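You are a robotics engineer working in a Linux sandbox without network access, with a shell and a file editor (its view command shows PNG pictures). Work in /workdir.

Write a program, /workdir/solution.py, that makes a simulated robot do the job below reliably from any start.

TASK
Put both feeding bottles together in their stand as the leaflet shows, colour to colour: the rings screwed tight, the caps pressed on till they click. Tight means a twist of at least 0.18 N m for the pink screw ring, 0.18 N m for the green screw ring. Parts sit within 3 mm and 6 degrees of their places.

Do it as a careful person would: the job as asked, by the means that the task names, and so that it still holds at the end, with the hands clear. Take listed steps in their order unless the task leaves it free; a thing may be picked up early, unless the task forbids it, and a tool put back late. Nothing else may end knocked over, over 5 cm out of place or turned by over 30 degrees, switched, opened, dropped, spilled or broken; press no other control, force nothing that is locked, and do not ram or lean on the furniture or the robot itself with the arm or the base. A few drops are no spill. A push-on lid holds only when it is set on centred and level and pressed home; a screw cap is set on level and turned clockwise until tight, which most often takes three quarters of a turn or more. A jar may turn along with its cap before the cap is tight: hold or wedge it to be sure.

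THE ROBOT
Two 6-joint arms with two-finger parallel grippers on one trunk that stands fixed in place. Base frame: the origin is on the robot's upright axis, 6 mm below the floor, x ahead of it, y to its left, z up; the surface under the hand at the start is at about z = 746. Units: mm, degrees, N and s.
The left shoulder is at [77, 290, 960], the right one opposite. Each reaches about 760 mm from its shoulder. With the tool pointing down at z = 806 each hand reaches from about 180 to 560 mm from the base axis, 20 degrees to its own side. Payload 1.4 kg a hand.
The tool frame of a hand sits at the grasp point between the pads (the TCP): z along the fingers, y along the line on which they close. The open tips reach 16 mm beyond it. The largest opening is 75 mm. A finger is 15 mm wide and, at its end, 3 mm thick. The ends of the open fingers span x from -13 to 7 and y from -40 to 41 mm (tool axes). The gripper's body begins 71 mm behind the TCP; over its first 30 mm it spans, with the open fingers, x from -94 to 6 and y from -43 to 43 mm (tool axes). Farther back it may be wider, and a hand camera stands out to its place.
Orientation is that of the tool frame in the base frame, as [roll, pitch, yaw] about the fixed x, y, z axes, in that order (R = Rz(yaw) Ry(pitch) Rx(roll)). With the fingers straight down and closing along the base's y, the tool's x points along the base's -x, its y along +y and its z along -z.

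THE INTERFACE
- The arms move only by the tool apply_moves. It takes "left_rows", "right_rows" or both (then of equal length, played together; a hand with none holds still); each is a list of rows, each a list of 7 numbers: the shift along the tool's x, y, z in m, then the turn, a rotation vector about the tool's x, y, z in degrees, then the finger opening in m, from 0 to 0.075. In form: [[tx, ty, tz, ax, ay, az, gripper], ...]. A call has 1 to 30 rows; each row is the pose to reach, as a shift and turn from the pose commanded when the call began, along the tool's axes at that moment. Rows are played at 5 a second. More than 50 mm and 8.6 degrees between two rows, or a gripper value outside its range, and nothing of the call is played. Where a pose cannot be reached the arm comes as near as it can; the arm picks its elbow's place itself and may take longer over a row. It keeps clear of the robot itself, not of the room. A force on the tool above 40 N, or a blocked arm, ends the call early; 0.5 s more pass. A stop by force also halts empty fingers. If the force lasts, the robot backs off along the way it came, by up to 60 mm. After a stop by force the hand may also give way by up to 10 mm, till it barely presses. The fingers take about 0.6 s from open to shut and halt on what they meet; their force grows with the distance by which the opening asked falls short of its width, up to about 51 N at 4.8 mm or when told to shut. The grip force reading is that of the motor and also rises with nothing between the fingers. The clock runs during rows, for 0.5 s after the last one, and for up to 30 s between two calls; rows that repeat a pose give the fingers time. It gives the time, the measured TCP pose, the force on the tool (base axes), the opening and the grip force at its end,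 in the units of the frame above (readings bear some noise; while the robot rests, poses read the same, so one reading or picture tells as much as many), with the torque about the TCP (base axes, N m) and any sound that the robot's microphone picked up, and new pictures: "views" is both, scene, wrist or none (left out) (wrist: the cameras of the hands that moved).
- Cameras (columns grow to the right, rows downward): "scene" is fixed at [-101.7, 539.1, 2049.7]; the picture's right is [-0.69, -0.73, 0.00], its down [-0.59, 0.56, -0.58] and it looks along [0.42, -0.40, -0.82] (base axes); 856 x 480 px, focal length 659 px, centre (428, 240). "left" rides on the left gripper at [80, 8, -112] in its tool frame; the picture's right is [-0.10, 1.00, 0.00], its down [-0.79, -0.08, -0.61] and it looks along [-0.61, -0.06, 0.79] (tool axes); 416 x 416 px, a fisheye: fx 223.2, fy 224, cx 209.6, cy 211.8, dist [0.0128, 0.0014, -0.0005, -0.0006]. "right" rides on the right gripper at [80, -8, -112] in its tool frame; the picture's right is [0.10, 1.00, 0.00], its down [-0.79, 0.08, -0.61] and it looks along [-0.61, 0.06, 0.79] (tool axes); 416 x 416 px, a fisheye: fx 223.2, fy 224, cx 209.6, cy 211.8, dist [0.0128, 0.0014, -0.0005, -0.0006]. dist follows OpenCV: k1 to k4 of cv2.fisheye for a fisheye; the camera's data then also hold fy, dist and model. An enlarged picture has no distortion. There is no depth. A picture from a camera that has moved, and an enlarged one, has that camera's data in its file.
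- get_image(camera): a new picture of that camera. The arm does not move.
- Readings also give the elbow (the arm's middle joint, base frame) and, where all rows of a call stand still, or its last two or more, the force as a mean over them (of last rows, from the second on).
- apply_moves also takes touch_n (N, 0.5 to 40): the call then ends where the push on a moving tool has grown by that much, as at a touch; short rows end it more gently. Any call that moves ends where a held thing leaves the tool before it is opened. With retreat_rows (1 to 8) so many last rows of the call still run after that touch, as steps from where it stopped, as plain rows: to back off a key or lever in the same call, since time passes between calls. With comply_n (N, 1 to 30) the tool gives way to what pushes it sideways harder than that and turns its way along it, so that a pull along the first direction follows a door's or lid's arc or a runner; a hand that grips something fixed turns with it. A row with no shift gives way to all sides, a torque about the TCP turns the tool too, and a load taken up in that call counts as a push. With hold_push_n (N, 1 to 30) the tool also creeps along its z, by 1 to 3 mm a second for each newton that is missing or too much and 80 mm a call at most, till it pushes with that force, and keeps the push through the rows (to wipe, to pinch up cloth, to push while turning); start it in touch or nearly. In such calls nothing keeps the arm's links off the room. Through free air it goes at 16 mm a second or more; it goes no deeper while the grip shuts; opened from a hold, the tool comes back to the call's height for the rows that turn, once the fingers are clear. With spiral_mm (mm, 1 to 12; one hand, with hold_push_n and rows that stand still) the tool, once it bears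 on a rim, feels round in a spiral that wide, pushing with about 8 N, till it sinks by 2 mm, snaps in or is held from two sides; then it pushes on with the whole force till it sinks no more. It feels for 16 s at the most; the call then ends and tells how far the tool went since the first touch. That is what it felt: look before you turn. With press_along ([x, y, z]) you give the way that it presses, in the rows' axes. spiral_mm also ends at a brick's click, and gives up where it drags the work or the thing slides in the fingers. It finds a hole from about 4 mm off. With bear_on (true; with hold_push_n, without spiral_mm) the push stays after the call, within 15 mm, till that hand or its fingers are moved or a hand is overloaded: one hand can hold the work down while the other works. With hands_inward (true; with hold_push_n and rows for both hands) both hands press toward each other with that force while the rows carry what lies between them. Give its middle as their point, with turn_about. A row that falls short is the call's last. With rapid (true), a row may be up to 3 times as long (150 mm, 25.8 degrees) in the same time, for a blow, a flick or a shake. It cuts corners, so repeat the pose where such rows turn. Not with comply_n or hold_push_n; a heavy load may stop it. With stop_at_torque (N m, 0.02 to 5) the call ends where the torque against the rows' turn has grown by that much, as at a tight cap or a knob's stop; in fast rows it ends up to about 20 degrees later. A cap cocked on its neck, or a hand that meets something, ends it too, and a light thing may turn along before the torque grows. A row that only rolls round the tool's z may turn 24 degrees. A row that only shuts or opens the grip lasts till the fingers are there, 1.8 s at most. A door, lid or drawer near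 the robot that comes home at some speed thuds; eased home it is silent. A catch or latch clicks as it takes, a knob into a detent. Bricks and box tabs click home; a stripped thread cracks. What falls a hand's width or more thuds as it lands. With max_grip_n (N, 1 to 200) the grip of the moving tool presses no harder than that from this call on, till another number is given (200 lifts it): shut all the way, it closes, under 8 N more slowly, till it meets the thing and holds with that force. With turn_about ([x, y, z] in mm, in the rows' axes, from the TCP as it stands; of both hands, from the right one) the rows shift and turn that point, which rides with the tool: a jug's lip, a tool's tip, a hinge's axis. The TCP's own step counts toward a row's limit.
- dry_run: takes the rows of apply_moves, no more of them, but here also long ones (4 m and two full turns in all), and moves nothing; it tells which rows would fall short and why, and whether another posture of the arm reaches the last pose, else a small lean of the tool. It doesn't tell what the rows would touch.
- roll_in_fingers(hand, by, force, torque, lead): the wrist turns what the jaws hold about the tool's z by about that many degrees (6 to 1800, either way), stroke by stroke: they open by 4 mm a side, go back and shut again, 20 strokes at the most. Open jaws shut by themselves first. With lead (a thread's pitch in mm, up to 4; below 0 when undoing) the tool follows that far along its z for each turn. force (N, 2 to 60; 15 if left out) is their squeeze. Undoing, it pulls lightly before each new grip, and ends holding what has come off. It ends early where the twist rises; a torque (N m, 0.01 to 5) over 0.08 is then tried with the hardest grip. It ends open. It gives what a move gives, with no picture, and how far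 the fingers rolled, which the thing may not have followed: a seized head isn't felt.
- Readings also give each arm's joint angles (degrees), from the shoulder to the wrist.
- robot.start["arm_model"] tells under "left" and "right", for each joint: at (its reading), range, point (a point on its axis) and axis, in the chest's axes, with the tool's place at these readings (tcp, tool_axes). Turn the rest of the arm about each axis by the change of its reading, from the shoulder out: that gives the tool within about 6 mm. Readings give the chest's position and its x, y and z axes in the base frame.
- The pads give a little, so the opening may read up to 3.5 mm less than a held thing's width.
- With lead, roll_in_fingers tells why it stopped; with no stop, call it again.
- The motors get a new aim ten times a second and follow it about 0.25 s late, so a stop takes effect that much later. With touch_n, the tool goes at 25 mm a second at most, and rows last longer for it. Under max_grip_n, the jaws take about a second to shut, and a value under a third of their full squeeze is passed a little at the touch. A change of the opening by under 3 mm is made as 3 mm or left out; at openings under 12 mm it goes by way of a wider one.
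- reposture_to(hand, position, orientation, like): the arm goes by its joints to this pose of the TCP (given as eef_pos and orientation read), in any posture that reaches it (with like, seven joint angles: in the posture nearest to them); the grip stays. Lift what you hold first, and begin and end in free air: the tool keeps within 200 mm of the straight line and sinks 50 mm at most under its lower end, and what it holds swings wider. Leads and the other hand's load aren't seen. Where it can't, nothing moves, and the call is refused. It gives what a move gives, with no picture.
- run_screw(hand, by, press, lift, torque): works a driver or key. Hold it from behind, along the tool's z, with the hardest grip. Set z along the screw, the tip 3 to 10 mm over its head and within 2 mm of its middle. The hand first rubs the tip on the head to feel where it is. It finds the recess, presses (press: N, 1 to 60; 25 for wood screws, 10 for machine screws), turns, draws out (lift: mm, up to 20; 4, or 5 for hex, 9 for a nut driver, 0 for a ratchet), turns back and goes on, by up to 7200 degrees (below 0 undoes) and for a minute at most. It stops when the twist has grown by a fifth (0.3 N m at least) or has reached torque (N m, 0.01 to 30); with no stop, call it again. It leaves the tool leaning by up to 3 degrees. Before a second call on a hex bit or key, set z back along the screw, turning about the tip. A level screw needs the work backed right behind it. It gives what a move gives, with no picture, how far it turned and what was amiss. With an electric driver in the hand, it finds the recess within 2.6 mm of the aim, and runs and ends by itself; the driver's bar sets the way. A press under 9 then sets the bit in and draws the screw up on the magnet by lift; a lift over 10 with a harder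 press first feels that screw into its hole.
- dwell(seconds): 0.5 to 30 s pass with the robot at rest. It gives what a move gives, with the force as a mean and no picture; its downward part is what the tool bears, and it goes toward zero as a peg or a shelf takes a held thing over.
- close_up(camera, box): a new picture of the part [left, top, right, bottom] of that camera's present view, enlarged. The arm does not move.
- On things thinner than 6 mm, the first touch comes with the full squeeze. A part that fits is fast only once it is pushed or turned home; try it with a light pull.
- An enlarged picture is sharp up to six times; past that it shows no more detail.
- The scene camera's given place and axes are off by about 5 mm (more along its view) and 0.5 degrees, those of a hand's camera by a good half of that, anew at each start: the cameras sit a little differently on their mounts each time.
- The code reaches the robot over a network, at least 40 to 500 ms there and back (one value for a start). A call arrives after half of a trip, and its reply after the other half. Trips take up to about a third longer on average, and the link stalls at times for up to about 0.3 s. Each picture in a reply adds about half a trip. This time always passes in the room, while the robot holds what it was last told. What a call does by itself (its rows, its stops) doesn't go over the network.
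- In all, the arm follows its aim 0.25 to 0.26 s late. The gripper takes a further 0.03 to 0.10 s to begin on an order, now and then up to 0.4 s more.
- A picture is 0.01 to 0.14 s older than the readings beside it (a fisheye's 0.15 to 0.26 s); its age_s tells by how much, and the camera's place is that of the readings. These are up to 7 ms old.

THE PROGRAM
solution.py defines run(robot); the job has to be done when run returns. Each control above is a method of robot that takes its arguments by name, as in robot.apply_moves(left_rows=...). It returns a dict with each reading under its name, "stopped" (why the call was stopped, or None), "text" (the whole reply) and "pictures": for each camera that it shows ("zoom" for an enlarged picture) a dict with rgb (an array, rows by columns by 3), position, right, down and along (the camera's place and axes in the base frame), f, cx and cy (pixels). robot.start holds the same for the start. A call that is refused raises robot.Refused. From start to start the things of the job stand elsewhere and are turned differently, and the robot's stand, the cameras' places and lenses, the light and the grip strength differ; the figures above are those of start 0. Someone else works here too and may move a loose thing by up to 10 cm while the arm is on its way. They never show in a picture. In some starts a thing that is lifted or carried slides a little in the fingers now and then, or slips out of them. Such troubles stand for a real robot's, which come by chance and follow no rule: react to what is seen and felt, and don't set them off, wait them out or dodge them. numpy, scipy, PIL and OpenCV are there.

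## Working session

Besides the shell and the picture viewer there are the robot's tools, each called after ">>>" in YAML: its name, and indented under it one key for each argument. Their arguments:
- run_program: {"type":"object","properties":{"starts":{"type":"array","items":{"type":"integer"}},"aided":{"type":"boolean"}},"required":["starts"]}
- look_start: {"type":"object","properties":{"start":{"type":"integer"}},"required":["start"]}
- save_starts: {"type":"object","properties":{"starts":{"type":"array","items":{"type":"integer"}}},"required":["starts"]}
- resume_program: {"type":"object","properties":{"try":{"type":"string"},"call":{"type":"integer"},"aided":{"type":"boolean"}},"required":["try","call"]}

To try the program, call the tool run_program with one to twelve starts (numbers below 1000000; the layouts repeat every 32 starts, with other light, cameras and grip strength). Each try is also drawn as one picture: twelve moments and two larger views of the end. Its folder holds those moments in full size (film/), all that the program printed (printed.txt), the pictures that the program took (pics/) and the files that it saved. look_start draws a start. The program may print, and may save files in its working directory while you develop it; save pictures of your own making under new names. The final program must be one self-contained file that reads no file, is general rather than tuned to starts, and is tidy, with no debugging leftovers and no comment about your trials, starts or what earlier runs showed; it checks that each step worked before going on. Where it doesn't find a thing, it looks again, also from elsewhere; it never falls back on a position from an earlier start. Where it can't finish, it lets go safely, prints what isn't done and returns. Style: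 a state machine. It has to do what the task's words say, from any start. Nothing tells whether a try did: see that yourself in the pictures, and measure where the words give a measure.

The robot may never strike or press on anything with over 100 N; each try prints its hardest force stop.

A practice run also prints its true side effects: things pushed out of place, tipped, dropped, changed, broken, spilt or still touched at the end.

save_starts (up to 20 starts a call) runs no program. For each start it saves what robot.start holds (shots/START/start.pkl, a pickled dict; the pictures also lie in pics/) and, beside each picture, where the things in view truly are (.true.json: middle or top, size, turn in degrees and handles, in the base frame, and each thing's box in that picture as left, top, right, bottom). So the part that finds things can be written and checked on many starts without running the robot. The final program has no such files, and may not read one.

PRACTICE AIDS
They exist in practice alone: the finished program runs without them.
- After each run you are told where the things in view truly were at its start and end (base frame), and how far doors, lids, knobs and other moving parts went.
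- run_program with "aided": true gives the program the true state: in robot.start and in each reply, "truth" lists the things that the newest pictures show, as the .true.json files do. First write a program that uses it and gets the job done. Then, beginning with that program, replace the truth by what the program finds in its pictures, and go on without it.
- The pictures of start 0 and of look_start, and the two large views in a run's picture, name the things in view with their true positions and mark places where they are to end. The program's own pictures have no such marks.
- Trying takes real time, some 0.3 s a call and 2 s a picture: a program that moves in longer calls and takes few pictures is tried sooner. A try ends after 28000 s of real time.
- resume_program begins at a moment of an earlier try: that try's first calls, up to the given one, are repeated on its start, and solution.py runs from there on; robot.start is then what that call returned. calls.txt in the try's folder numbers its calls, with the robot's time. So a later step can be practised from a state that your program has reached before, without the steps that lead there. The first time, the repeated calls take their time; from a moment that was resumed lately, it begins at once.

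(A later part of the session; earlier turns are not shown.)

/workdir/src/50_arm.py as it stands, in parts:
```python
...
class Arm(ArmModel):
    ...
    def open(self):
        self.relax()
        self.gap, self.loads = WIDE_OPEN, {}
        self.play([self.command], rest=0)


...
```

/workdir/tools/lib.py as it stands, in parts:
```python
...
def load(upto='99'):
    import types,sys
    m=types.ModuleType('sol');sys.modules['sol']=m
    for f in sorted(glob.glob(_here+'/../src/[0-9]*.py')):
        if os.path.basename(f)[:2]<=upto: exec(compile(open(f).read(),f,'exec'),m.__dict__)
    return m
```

```bash
cd /workdir && cat src/60_world.py src/70_eyes.py
```

```text
# ---------------------------------------------------------------- what is known of the table

LOST, LOOSE, HELD, SEATED = "lost", "loose", "held", "seated"


@dataclass(eq=False)
class Thing:
    kind: str
    colour: str
    pose: np.ndarray = None
    state: str = LOST

    def __str__(self):
        return f"{self.colour} {self.kind}"

    @property
    def shape(self):
        return SHAPES[self.kind]

    @property
    def middle(self):
        return apply(self.pose, self.shape.middle)

    def nudge(self, step):
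        if self.state in (LOOSE, SEATED):
            self.pose = nudged(self.pose, step)


@dataclass(eq=False)
class Table:
    height: float = 742.0

    def nudge(self, step):
        self.height += step[0]


class Belief:
    """A Kalman filter over the errors of members that can be nudged: arms, table and things."""

    def __init__(self, doubts):
        ends = np.cumsum([len(doubt) for doubt in doubts.values()])
        self.slots = {member: slice(end - len(doubt), end) for (member, doubt), end in zip(doubts.items(), ends)}
        self.doubt = np.zeros((ends[-1], ends[-1]))
        for member, doubt in doubts.items():
            self.loosen(member, doubt)

    def _spread_out(self, slopes):
        matrix = np.zeros((6, len(self.doubt)))
        for member, part in slopes.items():
            matrix[:, self.slots[member]] = part
        return matrix

    def doubt_about(self, slopes):
        """The covariance of a step that depends on the members' errors with these slopes."""
        matrix = self._spread_out(slopes)
        return matrix @ self.doubt @ matrix.T

    def loosen(self, member, doubt, kept=1.0):
        """Keeps that share of a member's errors and adds new ones."""
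        slot, kept = self.slots[member], np.broadcast_to(kept, len(doubt))
        self.doubt[slot] *= kept[:, None]
        self.doubt[:, slot] *= kept
        self.doubt[slot, slot] += doubt

    def restart(self, thing, slopes, doubt):
        """From now on a thing's error is that of other members, with some of its own."""
        change = np.eye(len(self.doubt))
        change[self.slots[thing]] = self._spread_out(slopes)
        self.doubt = change @ self.doubt @ change.T
        self.loosen(thing, doubt)

    def correct(self, slopes, miss, weight):
        """Takes in a measured step; one that surprises counts for less."""
        matrix, expected = self._spread_out(slopes), self.doubt_about(slopes)
        surprise = miss @ np.linalg.solve(np.eye(6) + weight @ expected, weight) @ miss
        weight = weight * min(1, 10 / max(surprise, 1)) ** 2
        gain = self.doubt @ matrix.T @ np.linalg.solve(np.eye(6) + weight @ expected, weight)
        self.doubt -= gain @ matrix @ self.doubt
        self.doubt = (self.doubt + self.doubt.T) / 2
        for member, slot in self.slots.items():
            member.nudge(gain[slot] @ miss)
        return surprise


class World:
    """The arms, the table and the things on it."""
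    RISE = np.eye(6)[:, 2:3]

    def __init__(self, arms):
        self.arms, self.table = arms, Table()
        self.leaflet, self.stand, self.block = Thing("leaflet", "grey"), Thing("stand", "wood"), Thing("block", "grey")
        self.parts = [Thing(kind, part.colour or colour) for kind, part in PARTS.items() for colour in StandShape.HOLES]
        self.things = [self.leaflet, self.stand, self.block, *self.parts]
        self.belief = Belief({**{arm: arm.first_doubt() for arm in arms}, self.table: doubt_of(9),
                              **{thing: np.eye(6) for thing in self.things}})

    def other(self, arm):
        return next(other for other in self.arms if other is not arm)

    def lay(self, thing, frame, tilt):
        """Notes that a thing rests on the table at that tilt, about at a pose."""
        bearing = heading(frame[:3, 2 if tilt % 180 else 0])
        thing.pose = shift(np.r_[apply(frame, thing.shape.middle)[:2], self.table.height]) @ resting(thing.shape, tilt, bearing)
        thing.state = LOOSE
        slack = 0.6 if tilt % 180 or thing is self.leaflet else 0.1
        turning = 20 if tilt % 180 or thing not in self.parts else 0.1
        self.belief.restart(thing, {self.table: self.RISE}, doubt_of(60, 60, 0.2 + slack, slack, slack, turning))

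    def lose(self, thing):
        thing.state = LOST

    def solids(self, ignored=()):
        """Shapes and poses of all that is in the way; a lost thing counts where it was last seen."""
        return [(SHELF, np.eye(4))] + [(t.shape, t.pose) for t in self.things if t.pose is not None and t not in ignored]

    def clearance(self, arm, angles, opening, loads=None, ignored=(), enough=40.0):
        """How much room an arm and its loads have, up to enough, for each of many sets of joint angles."""
        centres, radii = arm.balls(angles, opening)
        room = np.minimum((centres[..., 2] - radii).min(axis=1) - self.table.height + 3, enough)
        for thing, hold in (loads or {}).items():
            skin = apply(arm.base @ tool_frame(angles) @ hold, thing.shape.skin)
            centres, radii = np.concatenate([centres, skin], axis=1), np.r_[radii, np.ones(skin.shape[1])]
            room = np.minimum(room, skin[..., 2].min(axis=1) - self.table.height)
        for shape, frame in self.solids([*ignored, *(loads or {})]):
            rows, columns = np.nonzero(norm(centres - apply(frame, shape.middle), axis=2) < shape.size + radii + enough)
            np.minimum.at(room, rows, shape.distance(apply(inverse(frame), centres[rows, columns])) - radii[columns])
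        other = self.other(arm)
        if other not in ignored:
            others, sizes = other.balls(other.angles, other.opening)
            low, high = (others - sizes[:, None]).min(axis=0), (others + sizes[:, None]).max(axis=0)
            rows, columns = np.nonzero(np.maximum(low - centres, centres - high).max(axis=2) < radii + enough + 25)
            np.minimum.at(room, rows, (cdist(centres[rows, columns], others) - sizes).min(axis=1) - radii[columns] - 25)
        return room

    def hidden(self, eye, points, ignored=()):
        """Which points the arms or other things hide from the point eye."""
        ways, lengths = unit(eye - points), norm(eye - points, axis=1)
        hidden = np.zeros(len(points), bool)
        for arm in self.arms:
            centres, radii = arm.balls(arm.angles, arm.opening)
            along = ways @ centres.T - (ways * points).sum(axis=1)[:, None]
            passed = cdist(points, centres, "sqeuclidean") - along ** 2 < (radii + 2) ** 2
            hidden |= (passed & (along > -2) & (along < lengths[:, None] - 25)).any(axis=1)
        steps = np.r_[1.5:40:1.5, 40:700:8]
        for shape, frame in self.solids([*ignored, *(thing for thing in self.things if thing.state == LOST)]):
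            near = norm(np.cross(apply(frame, shape.middle) - points, ways), axis=1) < shape.size + 3
            gone = np.minimum(steps, lengths[near, None])
            gaps = shape.distance(apply(inverse(frame), points[near, None] + gone[..., None] * ways[near, None]))
            hidden[near] |= (gaps < np.minimum(0.12 * gone, 3)).any(axis=1)
        return hidden


# ---------------------------------------------------------------- looking

class View(Picture):
    """A picture from a hand's camera, placed by what is known of its arm."""

    def __init__(self, shot, arm, table_tint):
        axes = Rotation.from_matrix(np.c_[shot["right"], shot["down"], shot["along"]]).as_matrix()
        self.arm, self.mount = arm, inverse(arm.shoulder @ tool_frame(arm.readings)) @ pose(axes, shot["position"])
        super().__init__(shot, arm.camera(self.mount), table_tint)

    @property
    def eye(self):
        return self.place[:3, 3]

    @cached_property
    def _slopes(self):
        return self.arm.camera_slopes(self.mount)

    def slopes_at(self, point):
        """How something seen at a point moves with the arm's errors."""
        return lever(point - self.eye) @ self._slopes

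    def refresh(self):
        self.place = self.arm.camera(self.mount)


class Eyes:
    """Takes pictures, and keeps the world's things and the arms' errors in line with them."""
    SLACK = doubt_of(1, 1, 1, 1, 1, 1)

    def __init__(self, body, world):
        self.body, self.world = body, world
        self.lenses = {arm: View(body.robot.start["pictures"][arm.name], arm, None) for arm in body.arms}
        self.postures = {arm: arm.readings for arm in body.arms}

    def _view(self, arm, shot):
        kept, fresh = np.ones(len(arm.errors)), np.zeros(len(arm.errors))
        kept[arm.PLAY] = np.exp(-norm(arm.readings - self.postures[arm]) / 30)
        fresh[arm.PLAY] = arm.PLAY_SIZE * np.sqrt(1 - kept[arm.PLAY] ** 2)
        self.world.belief.loosen(arm, doubt_of(fresh), kept)
        arm.nudge((kept - 1) * arm.errors)
        self.postures[arm] = arm.readings
        return View(shot, arm, self.lenses[arm].table_tint)

    def wide(self, arm):
        view = self._view(arm, self.body.call("get_image", camera=arm.name)["pictures"][arm.name])
        if view.table_tint is None:
            spots = np.array(list(itertools.product(range(380, 580, 15), range(-350, 351, 20), [self.world.table.height])))
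            pixels = view.project(spots[~self.world.hidden(view.eye, spots)])
            view.table_tint = self.lenses[arm].table_tint = commonest_tint(view.rgb, pixels[view.shows(pixels)])
        return view

    def close(self, arm, point, radius):
        """An enlarged picture of what lies within a radius of a point."""
        lens = self.lenses[arm]
        lens.refresh()
        size = lens.rgb.shape[0]
        half = int(np.clip(radius * lens.scale(point), size / 12, size / 3))
        middle = np.clip(lens.project(point), half, size - half).astype(int)
        reply = self.body.call("close_up", camera=arm.name, box=np.r_[middle - half, middle + half].tolist())
        return self._view(arm, reply["pictures"]["zoom"])

    def fit(self, view, thing, guess, doubt, shape=None):
        return fit_shape(view, shape or thing.shape, thing.colour, guess, doubt,
                         lambda points: self.world.hidden(view.eye, points, [thing]))

    def measure(self, view, thing, slack=SLACK):
        """Fits a thing near where it is believed to be."""
        doubt = self.world.belief.doubt_about({thing: np.eye(6), view.arm: -view.slopes_at(thing.pose[:3, 3])})
        return self.fit(view, thing, thing.pose, doubt + slack)

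    def learn(self, view, thing, fit):
        """Corrects the thing and the arm by a fit, allowing for the flaws of the shapes."""
        middle, origin = apply(fit.pose, thing.shape.middle), fit.pose[:3, 3]
        depth = np.r_[0.007 * (middle - view.eye), 0, 0, 0]
        flaws = (doubt_of(0.25, 0.25, 0.25, 1, 1, 1) + np.outer(depth, depth)) * (60 if thing.colour == "grey" else 1)
        flaws[:3, :3] += np.eye(3) * (0.3 / view.scale(middle)) ** 2
        flaws = lever(origin - middle) @ flaws @ lever(origin - middle).T
        self.world.belief.correct({thing: np.eye(6), view.arm: -view.slopes_at(origin)}, step_between(thing.pose, fit.pose),
                                  np.linalg.solve(np.eye(6) + fit.weight @ flaws, fit.weight))
        view.refresh()

    def confirm(self, view, thing):
        """Whether the picture shows a thing about where it is believed to be; if so, learns from it."""
        fit = self.measure(view, thing)
        if fit.good:
            self.learn(view, thing, fit)
        return fit.good

    def review(self, arm):
        """Checks the things in view against a new picture, and looks in it for those that are lost."""
        view = self.wide(arm)
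        for thing in sorted((t for t in self.world.things if t.state == LOOSE), key=lambda t: norm(t.middle - view.eye)):
            fit = self.measure(view, thing)
            if fit.good and fit.seen > 0.5:
                self.learn(view, thing, fit)
            elif fit.seen > 0.6 and thing is not self.world.leaflet:
                if not self.confirm(self.close(arm, thing.middle, thing.shape.size + 25), thing):
                    self.world.lose(thing)
                view.refresh()
        self.search(view)

    def search(self, view):
        for colour in ("wood", "pink", "green", "blue", "amber", "grey"):
            for blob in self._blobs(view, colour):
                lost = {t.kind: t for t in self.world.things if t.state == LOST and t.colour == colour and t.kind != "leaflet"}
                self._identify(view, blob, lost.values())
        if self.world.leaflet.state == LOST:
            self._find_leaflet(view)

    def _blobs(self, view, colour):
        """Patches of a lost thing's colour that no known thing explains and that lie on the table, the largest first."""
        world = self.world
        if not any(thing.state == LOST and thing.colour == colour for thing in world.things):
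            return
        share = view.colour("wood") + view.colour("amber") if colour in ("wood", "amber") else view.colour(colour)
        mask = np.uint8(share > 0.5)
        for thing in world.things:
            if thing.state != LOST and thing is not world.leaflet:
                mask[cv2.dilate(view.cover(apply(thing.pose, thing.shape.pieces)), np.ones((3, 3), np.uint8)) > 0] = 0
        _, labels, stats, centres = cv2.connectedComponentsWithStats(mask, connectivity=4)
        for label in 1 + np.argsort(-stats[1:, cv2.CC_STAT_AREA]):
            spot = view.on_level(centres[label], world.table.height + 30)
            area = stats[label, cv2.CC_STAT_AREA] / view.scale(spot) ** 2
            if 350 < area < 40000 and 100 < spot[0] < 950 and abs(spot[1]) < 800:
                blob = np.uint8(labels == label)
                around = cv2.dilate(blob, np.ones((3, 3), np.uint8), iterations=int(15 * view.scale(spot)) + 2) > blob
                if view.colour("table")[around].mean() > 0.2:
                    yield cv2.drawContours(blob, cv2.findContours(blob, cv2.RETR_EXTERNAL, cv2.CHAIN_APPROX_SIMPLE)[0], -1, 1, -1)

    def _lay_over(self, view, blob, shape, tilt, bearing):
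        """How well a resting shape can cover a blob, and its pose when it does."""
        def centre_of(mask):
            moments = cv2.moments(mask, True)
            return np.array([moments["m10"], moments["m01"]]) / max(moments["m00"], 1)

        frame = shift(self.world.table.height * Z) @ resting(shape, tilt, bearing)
        paint = apply(frame, shape.painted.mean(axis=(0, 1)))
        spot = view.on_level(centre_of(blob), paint[2])
        frame = shift(spot - paint) @ frame
        frame = shift(spot - view.on_level(centre_of(view.cover(apply(frame, shape.painted))), paint[2])) @ frame
        cover = view.cover(apply(frame, shape.painted))
        return cv2.countNonZero(cover & blob) / cv2.countNonZero(cover | blob), frame

    def _fit_new(self, view, thing, tilt, guess):
        """Fits a thing of which only the direction from the camera is known, and that it rests on the table."""
        middle = apply(guess, thing.shape.middle)
        turning = 10 if tilt % 180 or thing not in self.world.parts else 1
        doubt = self.world.belief.doubt_about({self.world.table: World.RISE, view.arm: -view.slopes_at(middle)})
        weight = np.linalg.inv(doubt + doubt_of(200, 200, 2, 1.5, 1.5, turning))
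        ray = unit(middle - view.eye)
        weight[:3, :3] += (np.eye(3) - np.outer(ray, ray)) / (2 + thing.shape.size / 10) ** 2
        carry = lever(guess[:3, 3] - middle)
        return self.fit(view, thing, guess, carry @ np.linalg.inv(weight) @ carry.T)

    def _identify(self, view, blob, things):
        """Finds out which of the things a blob is, if any, and how it rests."""
        guesses = []
        for thing in things:
            for tilt in thing.shape.rests:
                bearings = range(0, 360, 15) if tilt % 180 or thing not in self.world.parts else [0]
                laid = sorted((self._lay_over(view, blob, thing.shape, tilt, bearing) for bearing in bearings), key=lambda one: -one[0])
                guesses += [(overlap, thing, tilt, frame) for overlap, frame in laid[:4]]
        least = max([0.55] + [guess[0] for guess in guesses]) - 0.22
        rough = [(self._fit_new(view, thing, tilt, frame), thing, tilt) for overlap, thing, tilt, frame in guesses if overlap > least]
        rough = sorted((one for one in rough if one[0].merit > 0.55 and one[0].seen > 0.55), key=lambda one: -one[0].merit)
        if rough:
            fit, thing, _ = rough[0]
            close = self.close(view.arm, apply(fit.pose, thing.shape.middle), thing.shape.size + 20)
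            fit, thing, tilt = max(((self._fit_new(close, thing, tilt, fit.pose), thing, tilt) for fit, thing, tilt in rough),
                                   key=lambda one: one[0].merit + 0.04 * (one[2] == 0))
            if fit.support > 0.72 and fit.seen > 0.55:
                self.world.lay(thing, fit.pose, tilt)
                self.learn(close, thing, fit)
                view.refresh()

    def _find_leaflet(self, view):
        """Finds the leaflet by its lower edges; it faces the robot from behind the parts."""
        leaflet = self.world.leaflet
        edges = leaflet.shape.outline(view.eye, leaflet.colour, 20)
        x, y, bearing = np.mgrid[480:800:8, -450:451:12, -21:22:3].reshape(3, -1)
        frames = shift(np.c_[x, y, np.full(len(x), self.world.table.height)]) @ spin(Z, bearing)
        inside, outside = (np.array_split(view.project(apply(frames, edges.points + way * edges.outward)), 4) for way in (-14, 14))
        scores = [(sample(view.colour("grey"), a) * sample(view.colour("table"), b) * view.shows(a)).sum(axis=1) for a, b in zip(inside, outside)]
        fit = self.fit(view, leaflet, frames[np.argmax(np.concatenate(scores))], doubt_of(8, 8, 2, 1, 1, 2))
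        if fit.support > 0.7 and fit.seen > 0.55 and fit.weight[1, 1] > 0.5:
            self.world.lay(leaflet, fit.pose, 0)
            self.learn(view, leaflet, fit)
```

```bash
cd /workdir && cat src/30_vision.py dev/hooks.py exp/s1.py tools/lib.py
```

```text
# ---------------------------------------------------------------- pictures

# Each colour is a stretch in the plane (log R/G, log B/G), measured from the colour of the table.
COLOURS = {
    "table": ((-0.03, 0.04), (0.02, -0.04)),
    "grey": ((0.08, -0.14), (0.17, -0.27)),
    "pink": ((0.34, -0.11), (1.50, 0.42)),
    "green": ((-0.16, -0.48), (-1.30, -1.20)),
    "blue": ((-0.25, 0.10), (-1.30, 0.70)),
    "amber": ((0.27, -0.62), (0.52, -1.50)),
    "wood": ((0.27, -0.43), (0.60, -0.88)),
}
TINT_RANGE, TINT_CELLS = 1.6, 256
import collections; TRACES = collections.deque(maxlen=1)  # DEBUG


def colour_tables():
    """For each colour, how surely a tint belongs to it."""
    axis = np.linspace(-TINT_RANGE, TINT_RANGE, TINT_CELLS)
    grid = np.stack(np.meshgrid(axis, axis, indexing="ij"), axis=-1)
    weights = {}
    for name, ends in COLOURS.items():
        start, way = np.array(ends[0]), np.subtract(ends[1], ends[0])
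        share = np.clip((grid - start) @ way / (way @ way), 0, 1)
        weights[name] = np.exp(-norm(grid - start - share[..., None] * way, axis=-1) / 0.025)
    total = sum(weights.values())
    return {name: np.float32(weight / total) for name, weight in weights.items()}


COLOUR_TABLES = colour_tables()


def tints_of(rgb):
    logs = np.log(cv2.GaussianBlur(np.float32(rgb), (0, 0), 0.7) + 6)
    return np.dstack([logs[..., 0] - logs[..., 1], logs[..., 2] - logs[..., 1]])


def commonest_tint(rgb, pixels):
    tints = sample(tints_of(rgb), pixels)
    alike = norm(tints[:, None] - tints, axis=2) < 0.06
    return np.median(tints[alike[np.argmax(alike.sum(axis=1))]], axis=0)


def sample(image, pixels):
    flat = np.float32(pixels.reshape(pixels.shape[0], -1, 2))
    values = cv2.remap(image, flat, None, cv2.INTER_LINEAR, borderMode=cv2.BORDER_REPLICATE)
    return values.reshape(pixels.shape[:-1] + image.shape[2:])


class Picture:
    """A picture with its lens and the pose of its camera (x right, y down, z along the view)."""

    def __init__(self, shot, place, table_tint):
        self.rgb = np.float32(shot["rgb"])
        self.focal = np.array([shot["f"], shot.get("fy", shot["f"])])
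        self.centre = np.array([shot["cx"], shot["cy"]]) - 0.5
        self.fisheye = shot.get("dist")
        self.place, self.table_tint = place, table_tint
        self._colours = {}

    @cached_property
    def _cells(self):
        scaled = (tints_of(self.rgb) - self.table_tint + TINT_RANGE) / (2 * TINT_RANGE) * (TINT_CELLS - 1)
        return np.clip(scaled + 0.5, 0, TINT_CELLS - 1).astype(int)

    def colour(self, name):
        """How surely each pixel has that colour."""
        if name not in self._colours:
            self._colours[name] = COLOUR_TABLES[name][self._cells[..., 0], self._cells[..., 1]]
        return self._colours[name]

    def _bend(self, angle):
        k1, k2, k3, k4 = self.fisheye
        square = np.minimum(angle * angle, 2.5)
        return 1 + square * (k1 + square * (k2 + square * (k3 + square * k4)))

    def project(self, points):
        local = (points - self.place[:3, 3]) @ self.place[:3, :3]
        if self.fisheye is None:
            return local[..., :2] / np.maximum(local[..., 2:], 5.0) * self.focal + self.centre
        off_axis = np.hypot(local[..., :1], local[..., 1:2]) + 1e-9
        angle = np.arctan2(off_axis, local[..., 2:])
        return local[..., :2] * (angle * self._bend(angle) / off_axis) * self.focal + self.centre

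    def rays(self, pixels):
        flat = (pixels - self.centre) / self.focal
        radius = norm(flat, axis=-1, keepdims=True) + 1e-9
        angle = np.arctan(radius) if self.fisheye is None else radius / self._bend(radius / self._bend(radius))
        return np.concatenate([flat / radius * np.sin(angle), np.cos(angle)], axis=-1) @ self.place[:3, :3].T

    def on_level(self, pixels, height):
        """Where the rays through these pixels meet a level plane."""
        rays = self.rays(pixels)
        return self.place[:3, 3] + rays * (height - self.place[2, 3]) / np.minimum(rays[..., 2:], -1e-3)

    def scale(self, point):
        """Pixels per mm near a point."""
        local = (point - self.place[:3, 3]) @ self.place[:3, :3]
        return self.focal[0] / max(local[2] if self.fisheye is None else norm(local), 20)

    def shows(self, pixels):
        """Which pixels lie in the picture."""
        inside = ((pixels > 3) & (pixels < np.array(self.rgb.shape[1::-1]) - 4)).all(axis=-1)
        if self.fisheye is not None:
            inside &= norm((pixels - self.centre) / self.focal, axis=-1) < 1.06
        return inside

    def cover(self, pieces):
        """A mask of the pixels that these convex pieces cover."""
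        mask = np.zeros(self.rgb.shape[:2], np.uint8)
        if ((pieces - self.place[:3, 3]) @ self.place[:3, 2]).min() > 5:
            for piece in np.int32(np.clip(self.project(pieces), -8000, 8000) * 4):
                cv2.fillConvexPoly(mask, cv2.convexHull(piece), 1, shift=2)
        return mask


# ---------------------------------------------------------------- fitting a shape to a picture

@dataclass
class Fit:
    """A pose found in a picture.

    The weight is the inverse covariance of a step that nudges it. Of the coloured outline, the share
    seen was in view and the share support was found; detail also counts the edges without a colour.
    """
    pose: np.ndarray
    weight: np.ndarray
    support: float = 0.0
    detail: float = 0.0
    seen: float = 0.0

    @property
    def good(self):
        return self.support > 0.62 and self.seen > 0.15

    @property
    def merit(self):
        return (0.8 * self.support + 0.2 * self.detail) * min(1, self.seen + 0.3)


def trace(picture, frame, edges):
    """Points of an outline in the room and in the picture, with its normals in the picture."""
    points = apply(frame, edges.points)
    pixels = picture.project(points)
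    along = picture.project(points + 0.1 * edges.tangents @ frame[:3, :3].T) - pixels
    outward = picture.project(points + 0.1 * edges.outward @ frame[:3, :3].T) - pixels
    normals = unit(along[:, ::-1] * [1, -1])
    return points, pixels, normals * np.where((normals * outward).sum(axis=1) < 0, -1, 1)[:, None]


def best_slide(picture, pixels, normals, colours, reach, stride):
    """The shift in the picture that lays an outline best on the borders of its colours."""
    steps = np.arange(-np.ceil(reach / stride), np.ceil(reach / stride) + 1) * stride
    slides = np.stack(np.meshgrid(steps, steps), axis=-1).reshape(-1, 2)
    score = np.zeros(len(slides))
    for name in set(colours) - {"any"}:
        chosen = colours == name
        share = cv2.GaussianBlur(picture.colour(name), (0, 0), stride / 2)
        spots, across = pixels[chosen][:, None] + slides, stride * normals[chosen][:, None]
        score += np.maximum(sample(share, spots - across) - sample(share, spots + across), 0).sum(axis=0)
    return slides[np.argmax(score * (1 - 0.25 * (norm(slides, axis=1) / reach) ** 2))]


def find_edges(picture, pixels, normals, colours, reach):
    """How far along its normal each edge truly lies, and whether it was found."""
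    offsets, found = np.zeros(len(pixels)), np.full(len(pixels), reach < 4)
    stride = max(1.0, reach / 10)
    steps = np.arange(-np.ceil(reach / stride) - 3, np.ceil(reach / stride) + 4) * stride
    for name in set(colours) - {"any"}:
        chosen = colours == name
        share = sample(picture.colour(name), pixels[chosen][:, None] + normals[chosen][:, None] * steps[:, None])
        means = (share[:, :-2] + share[:, 1:-1] + share[:, 2:]) / 3
        fall = means[:, :-4] - means[:, 4:]
        best = np.argmax(fall * np.exp(-0.3 * (steps[3:-3] / reach) ** 2), axis=1)
        offsets[chosen], found[chosen] = steps[3:-3][best], fall[np.arange(len(best)), best] > 0.4
    if reach < 8:
        steps = np.arange(-5, 5.1, 0.5)
        values = sample(picture.rgb, pixels[:, None] + normals[:, None] * (offsets[:, None] + steps)[..., None])
        slopes = gaussian_filter1d(values, 1.5, axis=1, order=1)
        hues = slopes - np.where(colours == "any", 0, 0.6)[:, None, None] * slopes.mean(axis=2, keepdims=True)
        strength = norm(hues, axis=2)
        best = 5 + np.argmax(strength[:, 5:-5], axis=1)
        before, peak, after = (strength[np.arange(len(best)), best + k] for k in (-1, 0, 1))
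        offsets += steps[best] + np.clip(0.25 * (before - after) / (before - 2 * peak + after - 1e-9), -0.5, 0.5)
        found &= (peak >= np.maximum(before, after)) & (peak > np.where(colours == "any", 3.0, 1.0))
    return offsets, found


def edge_slopes(picture, frame, points, pixels, normals):
    """How each edge moves along its normal when the pose is nudged."""
    moves = np.stack([((picture.project(points + 0.05 * axis) - pixels) * normals).sum(axis=1) / 0.05 for axis in (X, Y, Z)], axis=1)
    return np.c_[moves, np.radians(np.cross(points - frame[:3, 3], moves))]


def fit_shape(picture, shape, colour, guess, doubt, hidden):
    """Fits a shape near a guessed pose with that covariance. hidden(points) tells which points can't be seen."""
    middle = apply(guess, shape.middle)
    scale = picture.scale(middle)

    def visible_edges(frame):
        edges = shape.outline(apply(inverse(frame), picture.place[:3, 3]), colour, max(1.0, 2.0 / scale))
        points = apply(frame, edges.points)
        shown = picture.shows(picture.project(points)) & ~hidden(points)
        return edges.part(shown), (shown & (edges.colours != "any")).sum() / max((edges.colours != "any").sum(), 1)

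    frame = guess
    edges, seen = visible_edges(frame)
    if len(edges.points) < 10:
        return Fit(guess, np.zeros((6, 6)))
    few = edges.part(slice(None, None, len(edges.points) // 80 + 1))
    points, pixels, normals = trace(picture, frame, few)
    slopes = edge_slopes(picture, frame, points, pixels, normals)
    reach = 2.8 * np.sqrt((slopes @ doubt * slopes).sum(axis=1).max())
    stride = max(2.0, 2.5 * scale, reach / 16)
    if reach > 3 * stride:
        slide = best_slide(picture, pixels, normals, few.colours, reach, stride)
        moves = (picture.project(middle + np.eye(3)) - picture.project(middle)).T @ lever(middle - guess[:3, 3])[:3]
        frame = nudged(guess, doubt @ moves.T @ np.linalg.solve(moves @ doubt @ moves.T + np.eye(2), slide))
        reach = 3 * stride
    reaches = [3.0, 3.0, 3.0]
    while reaches[0] < 0.8 * reach:
        reaches.insert(0, reaches[0] * 1.6)
    prior = np.diag(1 / np.r_[np.ones(6), 0.15, 0.4] ** 2)
    prior[:6, :6] = np.linalg.inv(doubt)
    for count, reach in enumerate(reaches):
        if count == len(reaches) - 2:
            edges, seen = visible_edges(frame)
        plain = edges.colours == "any"
        if (~plain).sum() < 10:
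            return Fit(guess, np.zeros((6, 6)))
        points, pixels, normals = trace(picture, frame, edges)
        offsets, found = find_edges(picture, pixels, normals, edges.colours, reach)
        slopes = np.c_[edge_slopes(picture, frame, points, pixels, normals), ~plain, plain]
        noise = max(reach / 3 - 0.5, 0.5) * np.sqrt(max(1, len(pixels) / 80)) * np.where(plain, 2, 1)
        step = np.zeros(8)
        for tolerance in (reach / 2, reach / 4, reach / 5):
            weights = found / (1 + ((offsets - slopes @ step) / tolerance) ** 2) ** 2 / noise ** 2
            weight = slopes.T @ (weights[:, None] * slopes)
            step = np.linalg.solve(weight + prior, slopes.T @ (weights * offsets) + prior @ np.r_[step_between(frame, guess), 0, 0])
        frame = nudged(frame, step)
    agree = found & (abs(offsets - slopes @ step) < max(0.9, 0.45 * scale))
    weight = weight[:6, :6] - weight[:6, 6:] @ np.linalg.solve((weight + prior)[6:, 6:], weight[6:, :6])
    TRACES.append((picture, pixels, agree))  # DEBUG
    return Fit(frame, weight, float(agree[~plain].mean()), float(agree.mean()), float(seen))


# ======== development hooks
import os, pickle, time, sys
np.set_printoptions(suppress=True, precision=1, linewidth=220)
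START = int(os.getcwd().split('start')[-1].split('_')[0])
LAYOUT = pickle.load(open('/workdir/shots/layouts.pkl', 'rb'))[START % 32]
class DEV: calls = 0; truth = None; log = open('log.txt', 'w'); moved = set()
def note(*a): print(DEV.calls, *a, file=DEV.log, flush=True)
def wrap(cls, name):
    def deco(f):
        old = getattr(cls, name); setattr(cls, name, lambda *a, **k: f(old, *a, **k))
    return deco
@wrap(Body, 'call')
def _(old, self, control, **k):
    DEV.calls += 1
    r = old(self, control, **k)
    if 'truth' in r: DEV.truth = r['truth']['things'] if isinstance(r['truth'], dict) else r['truth']
    ex = [l for l in r['text'].split('\n') if not l.startswith(('left_', 'right_', 'time_s', 'chest', 'left joints allow', 'right joints allow', 'picture', 'stops so far'))]
    if ex and control not in ('close_up', 'get_image'): note('   !!', control, [e[:200] for e in ex])
    return r
def true_error(thing, frame):
    c = apply(frame, thing.shape.middle); ts = [t for t in (DEV.truth or LAYOUT) if t['name'].endswith(thing.kind) and (thing.colour not in ('pink', 'green') or thing.colour in t['name'])]
    if not ts: return ''
    t = min(ts, key=lambda t: norm(t['centre'] - c)); return f"err {c - t['centre']} tilt {angle_between(frame[:3, 2], Z):.0f}/{t['tilt']}"
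@wrap(Eyes, '_view')
def _(old, self, arm, shot):
    v = old(self, arm, shot); v.number = DEV.calls; v.drawn = cv2.resize(shot['rgb'][..., ::-1], None, fx=1.5, fy=1.5); v.lines = 0; save_view(v); return v
def save_view(v): os.makedirs('v', exist_ok=True); cv2.imwrite(f'v/{v.number:04d}.jpg', v.drawn)
def draw_fit(v, thing, fit):
    if not hasattr(fit, 'trace') or getattr(fit, 'drawn', 0): return
    fit.drawn = 1; _, px, ok = fit.trace
    for u, a in zip(px, ok): cv2.circle(v.drawn, tuple(np.int32(((u + .5) * 1.5 - .5) * 16)), 12, (0, 255, 255) if a else (0, 0, 255), -1, 16, 4)
    v.lines += 1; cv2.putText(v.drawn, f'{thing} {fit.support:.2f} {fit.seen:.2f}', (4, 620 - 16 * v.lines), 0, .5, (255, 255, 0)); save_view(v)
@wrap(Eyes, 'fit')
def _(old, self, view, thing, *a, **k):
    TRACES.clear(); f = old(self, view, thing, *a, **k)
    if TRACES: f.trace = TRACES[0]
    return f
@wrap(Eyes, 'measure')
def _(old, self, view, thing, *a, **k):
    f = old(self, view, thing, *a, **k)
    if not f.good and (f.seen > .6 or view.fisheye is None): note('   miss', thing, f'{f.support:.2f} {f.seen:.2f}'); draw_fit(view, thing, f)
    return f
@wrap(Eyes, '_fit_new')
def _(old, self, view, thing, tilt, guess):
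    f = old(self, view, thing, tilt, guess)
    if view.fisheye is None and f.support > .6: note('     cand', thing, tilt, f'{f.support:.2f} {f.detail:.2f} {f.seen:.2f}')
    return f
@wrap(Belief, 'correct')
def _(old, self, slopes, miss, weight):
    DEV.surprise = miss @ np.linalg.solve(np.eye(6) + weight @ self.doubt_about(slopes), weight) @ miss
    return old(self, slopes, miss, weight)
@wrap(Eyes, 'learn')
def _(old, self, view, thing, fit):
    old(self, view, thing, fit); draw_fit(view, thing, fit)
    if view.fisheye is None or DEV.surprise > 12 or thing.kind == 'leaflet': note('   saw', view.arm.name[0], thing, f'{fit.support:.2f} {fit.seen:.2f} s{DEV.surprise:.0f}', thing.middle, true_error(thing, thing.pose))
@wrap(World, 'lose')
def _(old, self, thing): note('   LOST', thing); old(self, thing)
@wrap(World, 'lay')
def _(old, self, thing, frame, tilt, *a): note('   FOUND', thing, tilt); old(self, thing, frame, tilt, *a)
def report(world):
    for arm in world.arms: note(arm.name, np.array2string(np.delete(arm.errors, np.r_[12:18]), precision=2))
    note('table', round(world.table.height, 1), LAYOUT[0]['foot_top_z'][0])
    for t in world.things: note(' ', t, t.state, *((t.middle, true_error(t, t.pose)) if t.pose is not None else ()))
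def run(robot):
    body = Body(robot); world = World(body.arms); eyes = Eyes(body, world)
    def lookout(arm, bearing, out, height, tilt, roll=0, lean=0):
        return joint_angles(spin(Z, bearing * arm.side) @ shift((out, 0, height)) @ spin(Y, 180 - tilt) @ spin(X, lean * arm.side) @ spin(Z, roll * arm.side))
    for arm in body.arms: arm.travel([lookout(arm, 45, 270, 50, 10)])
    for arm in body.arms:
        for p in ((-20, 330, 100, 32), (-45, 270, 50, 8), (-50, 400, 60, 25, -55, 10), (15, 330, 60, 25, 50, -10)):
            t = time.process_time(); arm.travel([lookout(arm, *p)]); note('view', arm.name, arm.readings); eyes.review(arm); note('cpu', time.process_time() - t)
        arm.travel([lookout(arm, 45, 270, 50, 10)])
    report(world)
import glob,os
_here=os.path.dirname(os.path.abspath(__file__))
def load(upto='99'):
    import types,sys
    m=types.ModuleType('sol');sys.modules['sol']=m
    for f in sorted(glob.glob(_here+'/../src/[0-9]*.py')):
        if os.path.basename(f)[:2]<=upto: exec(compile(open(f).read(),f,'exec'),m.__dict__)
    return m
```

```bash
cd /workdir && ls runs exp old start0/pics view | head -120 && cat runs/023*/log.txt | tail -60 && python3 -c "
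import pickle
L=pickle.load(open('shots/layouts.pkl','rb'))
for t in L[7]: print(t)
"
```

```text
exp:
__pycache__
b2.py
base.py
e1.py
e10.py
e11.py
e12.py
e13.py
e2.py
e3.py
e4.py
e5.py
e6.py
e7.py
e8.py
e9.py
s1.py
state.pkl

old:
src
tools

runs:
003_start4
004_start4
005_start15
005_start26
005_start30
006_start26
006_start30
007_start12
007_start15
007_start4
007_start7
008_start15
009_start15
010_start15
011_start15
012_start15
013_start15
014_start15
015_start15
016_start15
017_start15
018_start15
019_start15
020_start15
021_start15
022_start15
023_start7

start0/pics:
000_left.json
000_left.png
000_right.json
000_right.png
000_scene.json
000_scene.png

view:
a.png
b.png
lay.png
p_bottle.png
p_cap.png
p_hole.png
p_ring.png
p_teat.png
p_tube.png
sc0.png
sc1.png
sc2.png
sc3.png
14    FOUND amber teat 0
14    saw l amber teat 0.84 1.00 s0 [ 511.6 -192.3  757.5] err [-2.4 -7.3 -2.5] tilt 0/0
15      cand grey block 0 1.00 1.00 1.00
15      cand grey block 0 1.00 1.00 1.00
15      cand grey block 0 1.00 1.00 1.00
15      cand grey block 0 1.00 1.00 1.00
15    FOUND grey block 0
15    saw l grey block 1.00 1.00 s0 [533.4 319.9 755.5] err [ 8.4 -8.1 -2.5] tilt 0/0
15    FOUND grey leaflet 0
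15    saw l grey leaflet 0.83 0.86 s0 [796.2  15.2 870. ] 
15 cpu 3.184294103
16 view left [-44.9   1.9   4.3 -20.2   0.3  -0.7]
17    miss wood stand 0.56 0.98
18    saw l wood stand 0.84 0.98 s1 [455.1  23.3 755.4] err [ 2.1 -0.7 -2.6] tilt 0/0
18    saw l grey leaflet 0.78 0.60 s0 [795.   28.4 869.8] 
19 cpu 0.3936412309999997
20 view left [-40.1  14.   -5.4 -37.2 -14.4  43.4]
21    saw l grey leaflet 0.99 0.73 s0 [793.   30.1 870.2] 
21 cpu 0.2475894430000003
22 view left [  3.   -1.   10.2 -37.8  14.6 -40.4]
23    miss wood stand 0.51 1.00
24    saw l wood stand 0.91 1.00 s0 [453.7  23.9 755.3] err [ 0.7 -0.1 -2.7] tilt 0/0
24 cpu 0.2792566670000003
26 view right [ 20.   -5.7   3.9 -33.2  -0.2  -1.6]
27    saw r grey leaflet 0.99 0.97 s0 [793.2  27.3 871.4] 
27    miss pink ring 0.38 1.00
28    miss pink ring 0.37 1.00
28    LOST pink ring
29      cand green bottle 0 0.90 0.85 1.00
29      cand green bottle 180 0.64 0.31 1.00
29    FOUND green bottle 0
29    saw r green bottle 0.90 1.00 s1 [378.5 302.  801.9] err [ 0.5 -1.  -1.1] tilt 0/0
29 cpu 0.5198774679999998
30 view right [ 45.    2.1   4.6 -18.6  -0.   -2.6]
31    miss wood stand 0.53 0.79
32    saw r wood stand 0.87 0.79 s0 [453.1  24.4 757. ] err [ 0.1  0.4 -1. ] tilt 0/0
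32    saw r grey leaflet 0.93 0.74 s0 [795.3  29.4 871.7] 
32 cpu 0.26369412100000034
33 view right [ 40.   13.4  -5.7 -35.4  13.5 -47.6]
34 cpu 0.2013202679999999
35 view right [ -3.   -1.4  10.4 -36.4 -15.5  36. ]
36    miss wood stand 0.27 1.00
37    saw r wood stand 0.90 1.00 s0 [453.1  24.2 756.7] err [ 0.1  0.2 -1.3] tilt 0/0
37 cpu 0.27978384599999995
38 left [-0.11 -0.16 -0.61  5.85 -0.05  1.81  0.    0.06  0.11  0.56  1.01  0.    3.89  2.11 -5.62 -0.04 -0.01 -0.07 -0.65  0.53  0.29  0.18 -0.53  0.  ]
38 right [-0.12 -0.09 -0.44  4.01  1.04  2.17  0.    0.04  0.13  0.56  1.06  0.   -4.72  0.33  3.69  0.23 -0.03 -0.03 -0.54 -0.55  0.15 -0.18 -0.79  0.  ]
38 table 738.8 740.0
38   grey leaflet loose [795.4  29.1 871.4] 
38   wood stand loose [453.1  24.2 756.7] err [ 0.1  0.2 -1.3] tilt 0/0
38   grey block loose [525.5 328.2 756.8] err [ 0.5  0.2 -1.2] tilt 0/0
38   pink bottle loose [ 438.8 -378.2  801.9] err [-0.2 -0.2 -1.1] tilt 0/0
38   green bottle loose [378.5 302.6 801.8] err [ 0.5 -0.4 -1.2] tilt 0/0
38   blue tube loose [555.7 201.8 751.3] err [-0.3 -0.2 -0.7] tilt 82/82
38   blue tube loose [358.5 190.8 751. ] err [-0.5 -0.2 -1. ] tilt 82/82
38   amber teat loose [ 513.5 -185.4  758.8] err [-0.5 -0.4 -1.2] tilt 0/0
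38   amber teat loose [575.4  47.3 758.8] err [ 0.4 -0.7 -1.2] tilt 0/0
38   pink ring lost [424.1 421.5 750.7] err [ 1.1  0.5 -1.3] tilt 0/0
38   green ring loose [632.  -15.5 750.6] err [-0.  -0.5 -1.4] tilt 0/0
38   pink cap loose [ 432.9 -131.7  763.7] err [-0.1  0.3 -1.3] tilt 0/0
38   green cap loose [ 596.8 -375.2  763.7] err [-0.2 -0.2 -1.3] tilt 0/0
{'name': 'beech bottle stand', 'centre': [453.0, 24.0, 758.0], 'size': [200.0, 92.0, 36.0], 'yaw': 111.0, 'tilt': 0, 'foot_top_z': [740.0, 776.0], 'box': [347, 211, 412, 260]}
{'name': 'pink feeding bottle', 'centre': [439.0, -378.0, 803.0], 'size': [52.0, 52.0, 126.0], 'yaw': -124.0, 'tilt': 0, 'foot_top_z': [740.0, 866.0], 'box': [220, 205, 258, 275]}
{'name': 'blue vent tube', 'centre': [556.0, 202.0, 752.0], 'size': [36.0, 36.0, 112.0], 'yaw': 1.0, 'tilt': 82, 'foot_top_z': [723.0, 781.0], 'box': [385, 252, 406, 268], 'head': np.float64(-91.20696409170966)}
{'name': 'amber teat', 'centre': [514.0, -185.0, 760.0], 'size': [36.0, 36.0, 40.0], 'yaw': 10.0, 'tilt': 0, 'foot_top_z': [740.0, 780.0]}
{'name': 'green feeding bottle', 'centre': [378.0, 303.0, 803.0], 'size': [52.0, 52.0, 126.0], 'yaw': 113.0, 'tilt': 0, 'foot_top_z': [740.0, 866.0], 'box': [430, 208, 466, 249]}
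{'name': 'blue vent tube', 'centre': [359.0, 191.0, 752.0], 'size': [36.0, 36.0, 112.0], 'yaw': 47.0, 'tilt': 82, 'foot_top_z': [723.0, 781.0], 'box': [413, 193, 438, 224], 'head': np.float64(-44.85572235300662)}
{'name': 'amber teat', 'centre': [575.0, 48.0, 760.0], 'size': [36.0, 36.0, 40.0], 'yaw': -119.0, 'tilt': 0, 'foot_top_z': [740.0, 780.0], 'box': [356, 258, 371, 275]}
{'name': 'pink screw ring', 'centre': [423.0, 421.0, 752.0], 'size': [49.0, 49.0, 24.0], 'yaw': 122.0, 'tilt': 0, 'foot_top_z': [740.0, 763.0], 'box': [439, 220, 447, 236]}
{'name': 'pink teat cap', 'centre': [433.0, -132.0, 765.0], 'size': [50.0, 50.0, 50.0], 'yaw': -169.0, 'tilt': 0, 'foot_top_z': [740.0, 790.0], 'box': [328, 212, 356, 242]}
{'name': 'green screw ring', 'centre': [632.0, -15.0, 752.0], 'size': [49.0, 49.0, 24.0], 'yaw': -61.0, 'tilt': 0, 'foot_top_z': [740.0, 763.0]}
{'name': 'green teat cap', 'centre': [597.0, -375.0, 765.0], 'size': [50.0, 50.0, 50.0], 'yaw': 131.0, 'tilt': 0, 'foot_top_z': [740.0, 790.0], 'box': [211, 264, 234, 292]}
{'name': 'white draining block', 'centre': [525.0, 328.0, 758.0], 'size': [120.0, 56.0, 36.0], 'yaw': -77.0, 'tilt': 0, 'foot_top_z': [740.0, 776.0], 'box': [404, 239, 436, 266]}
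```

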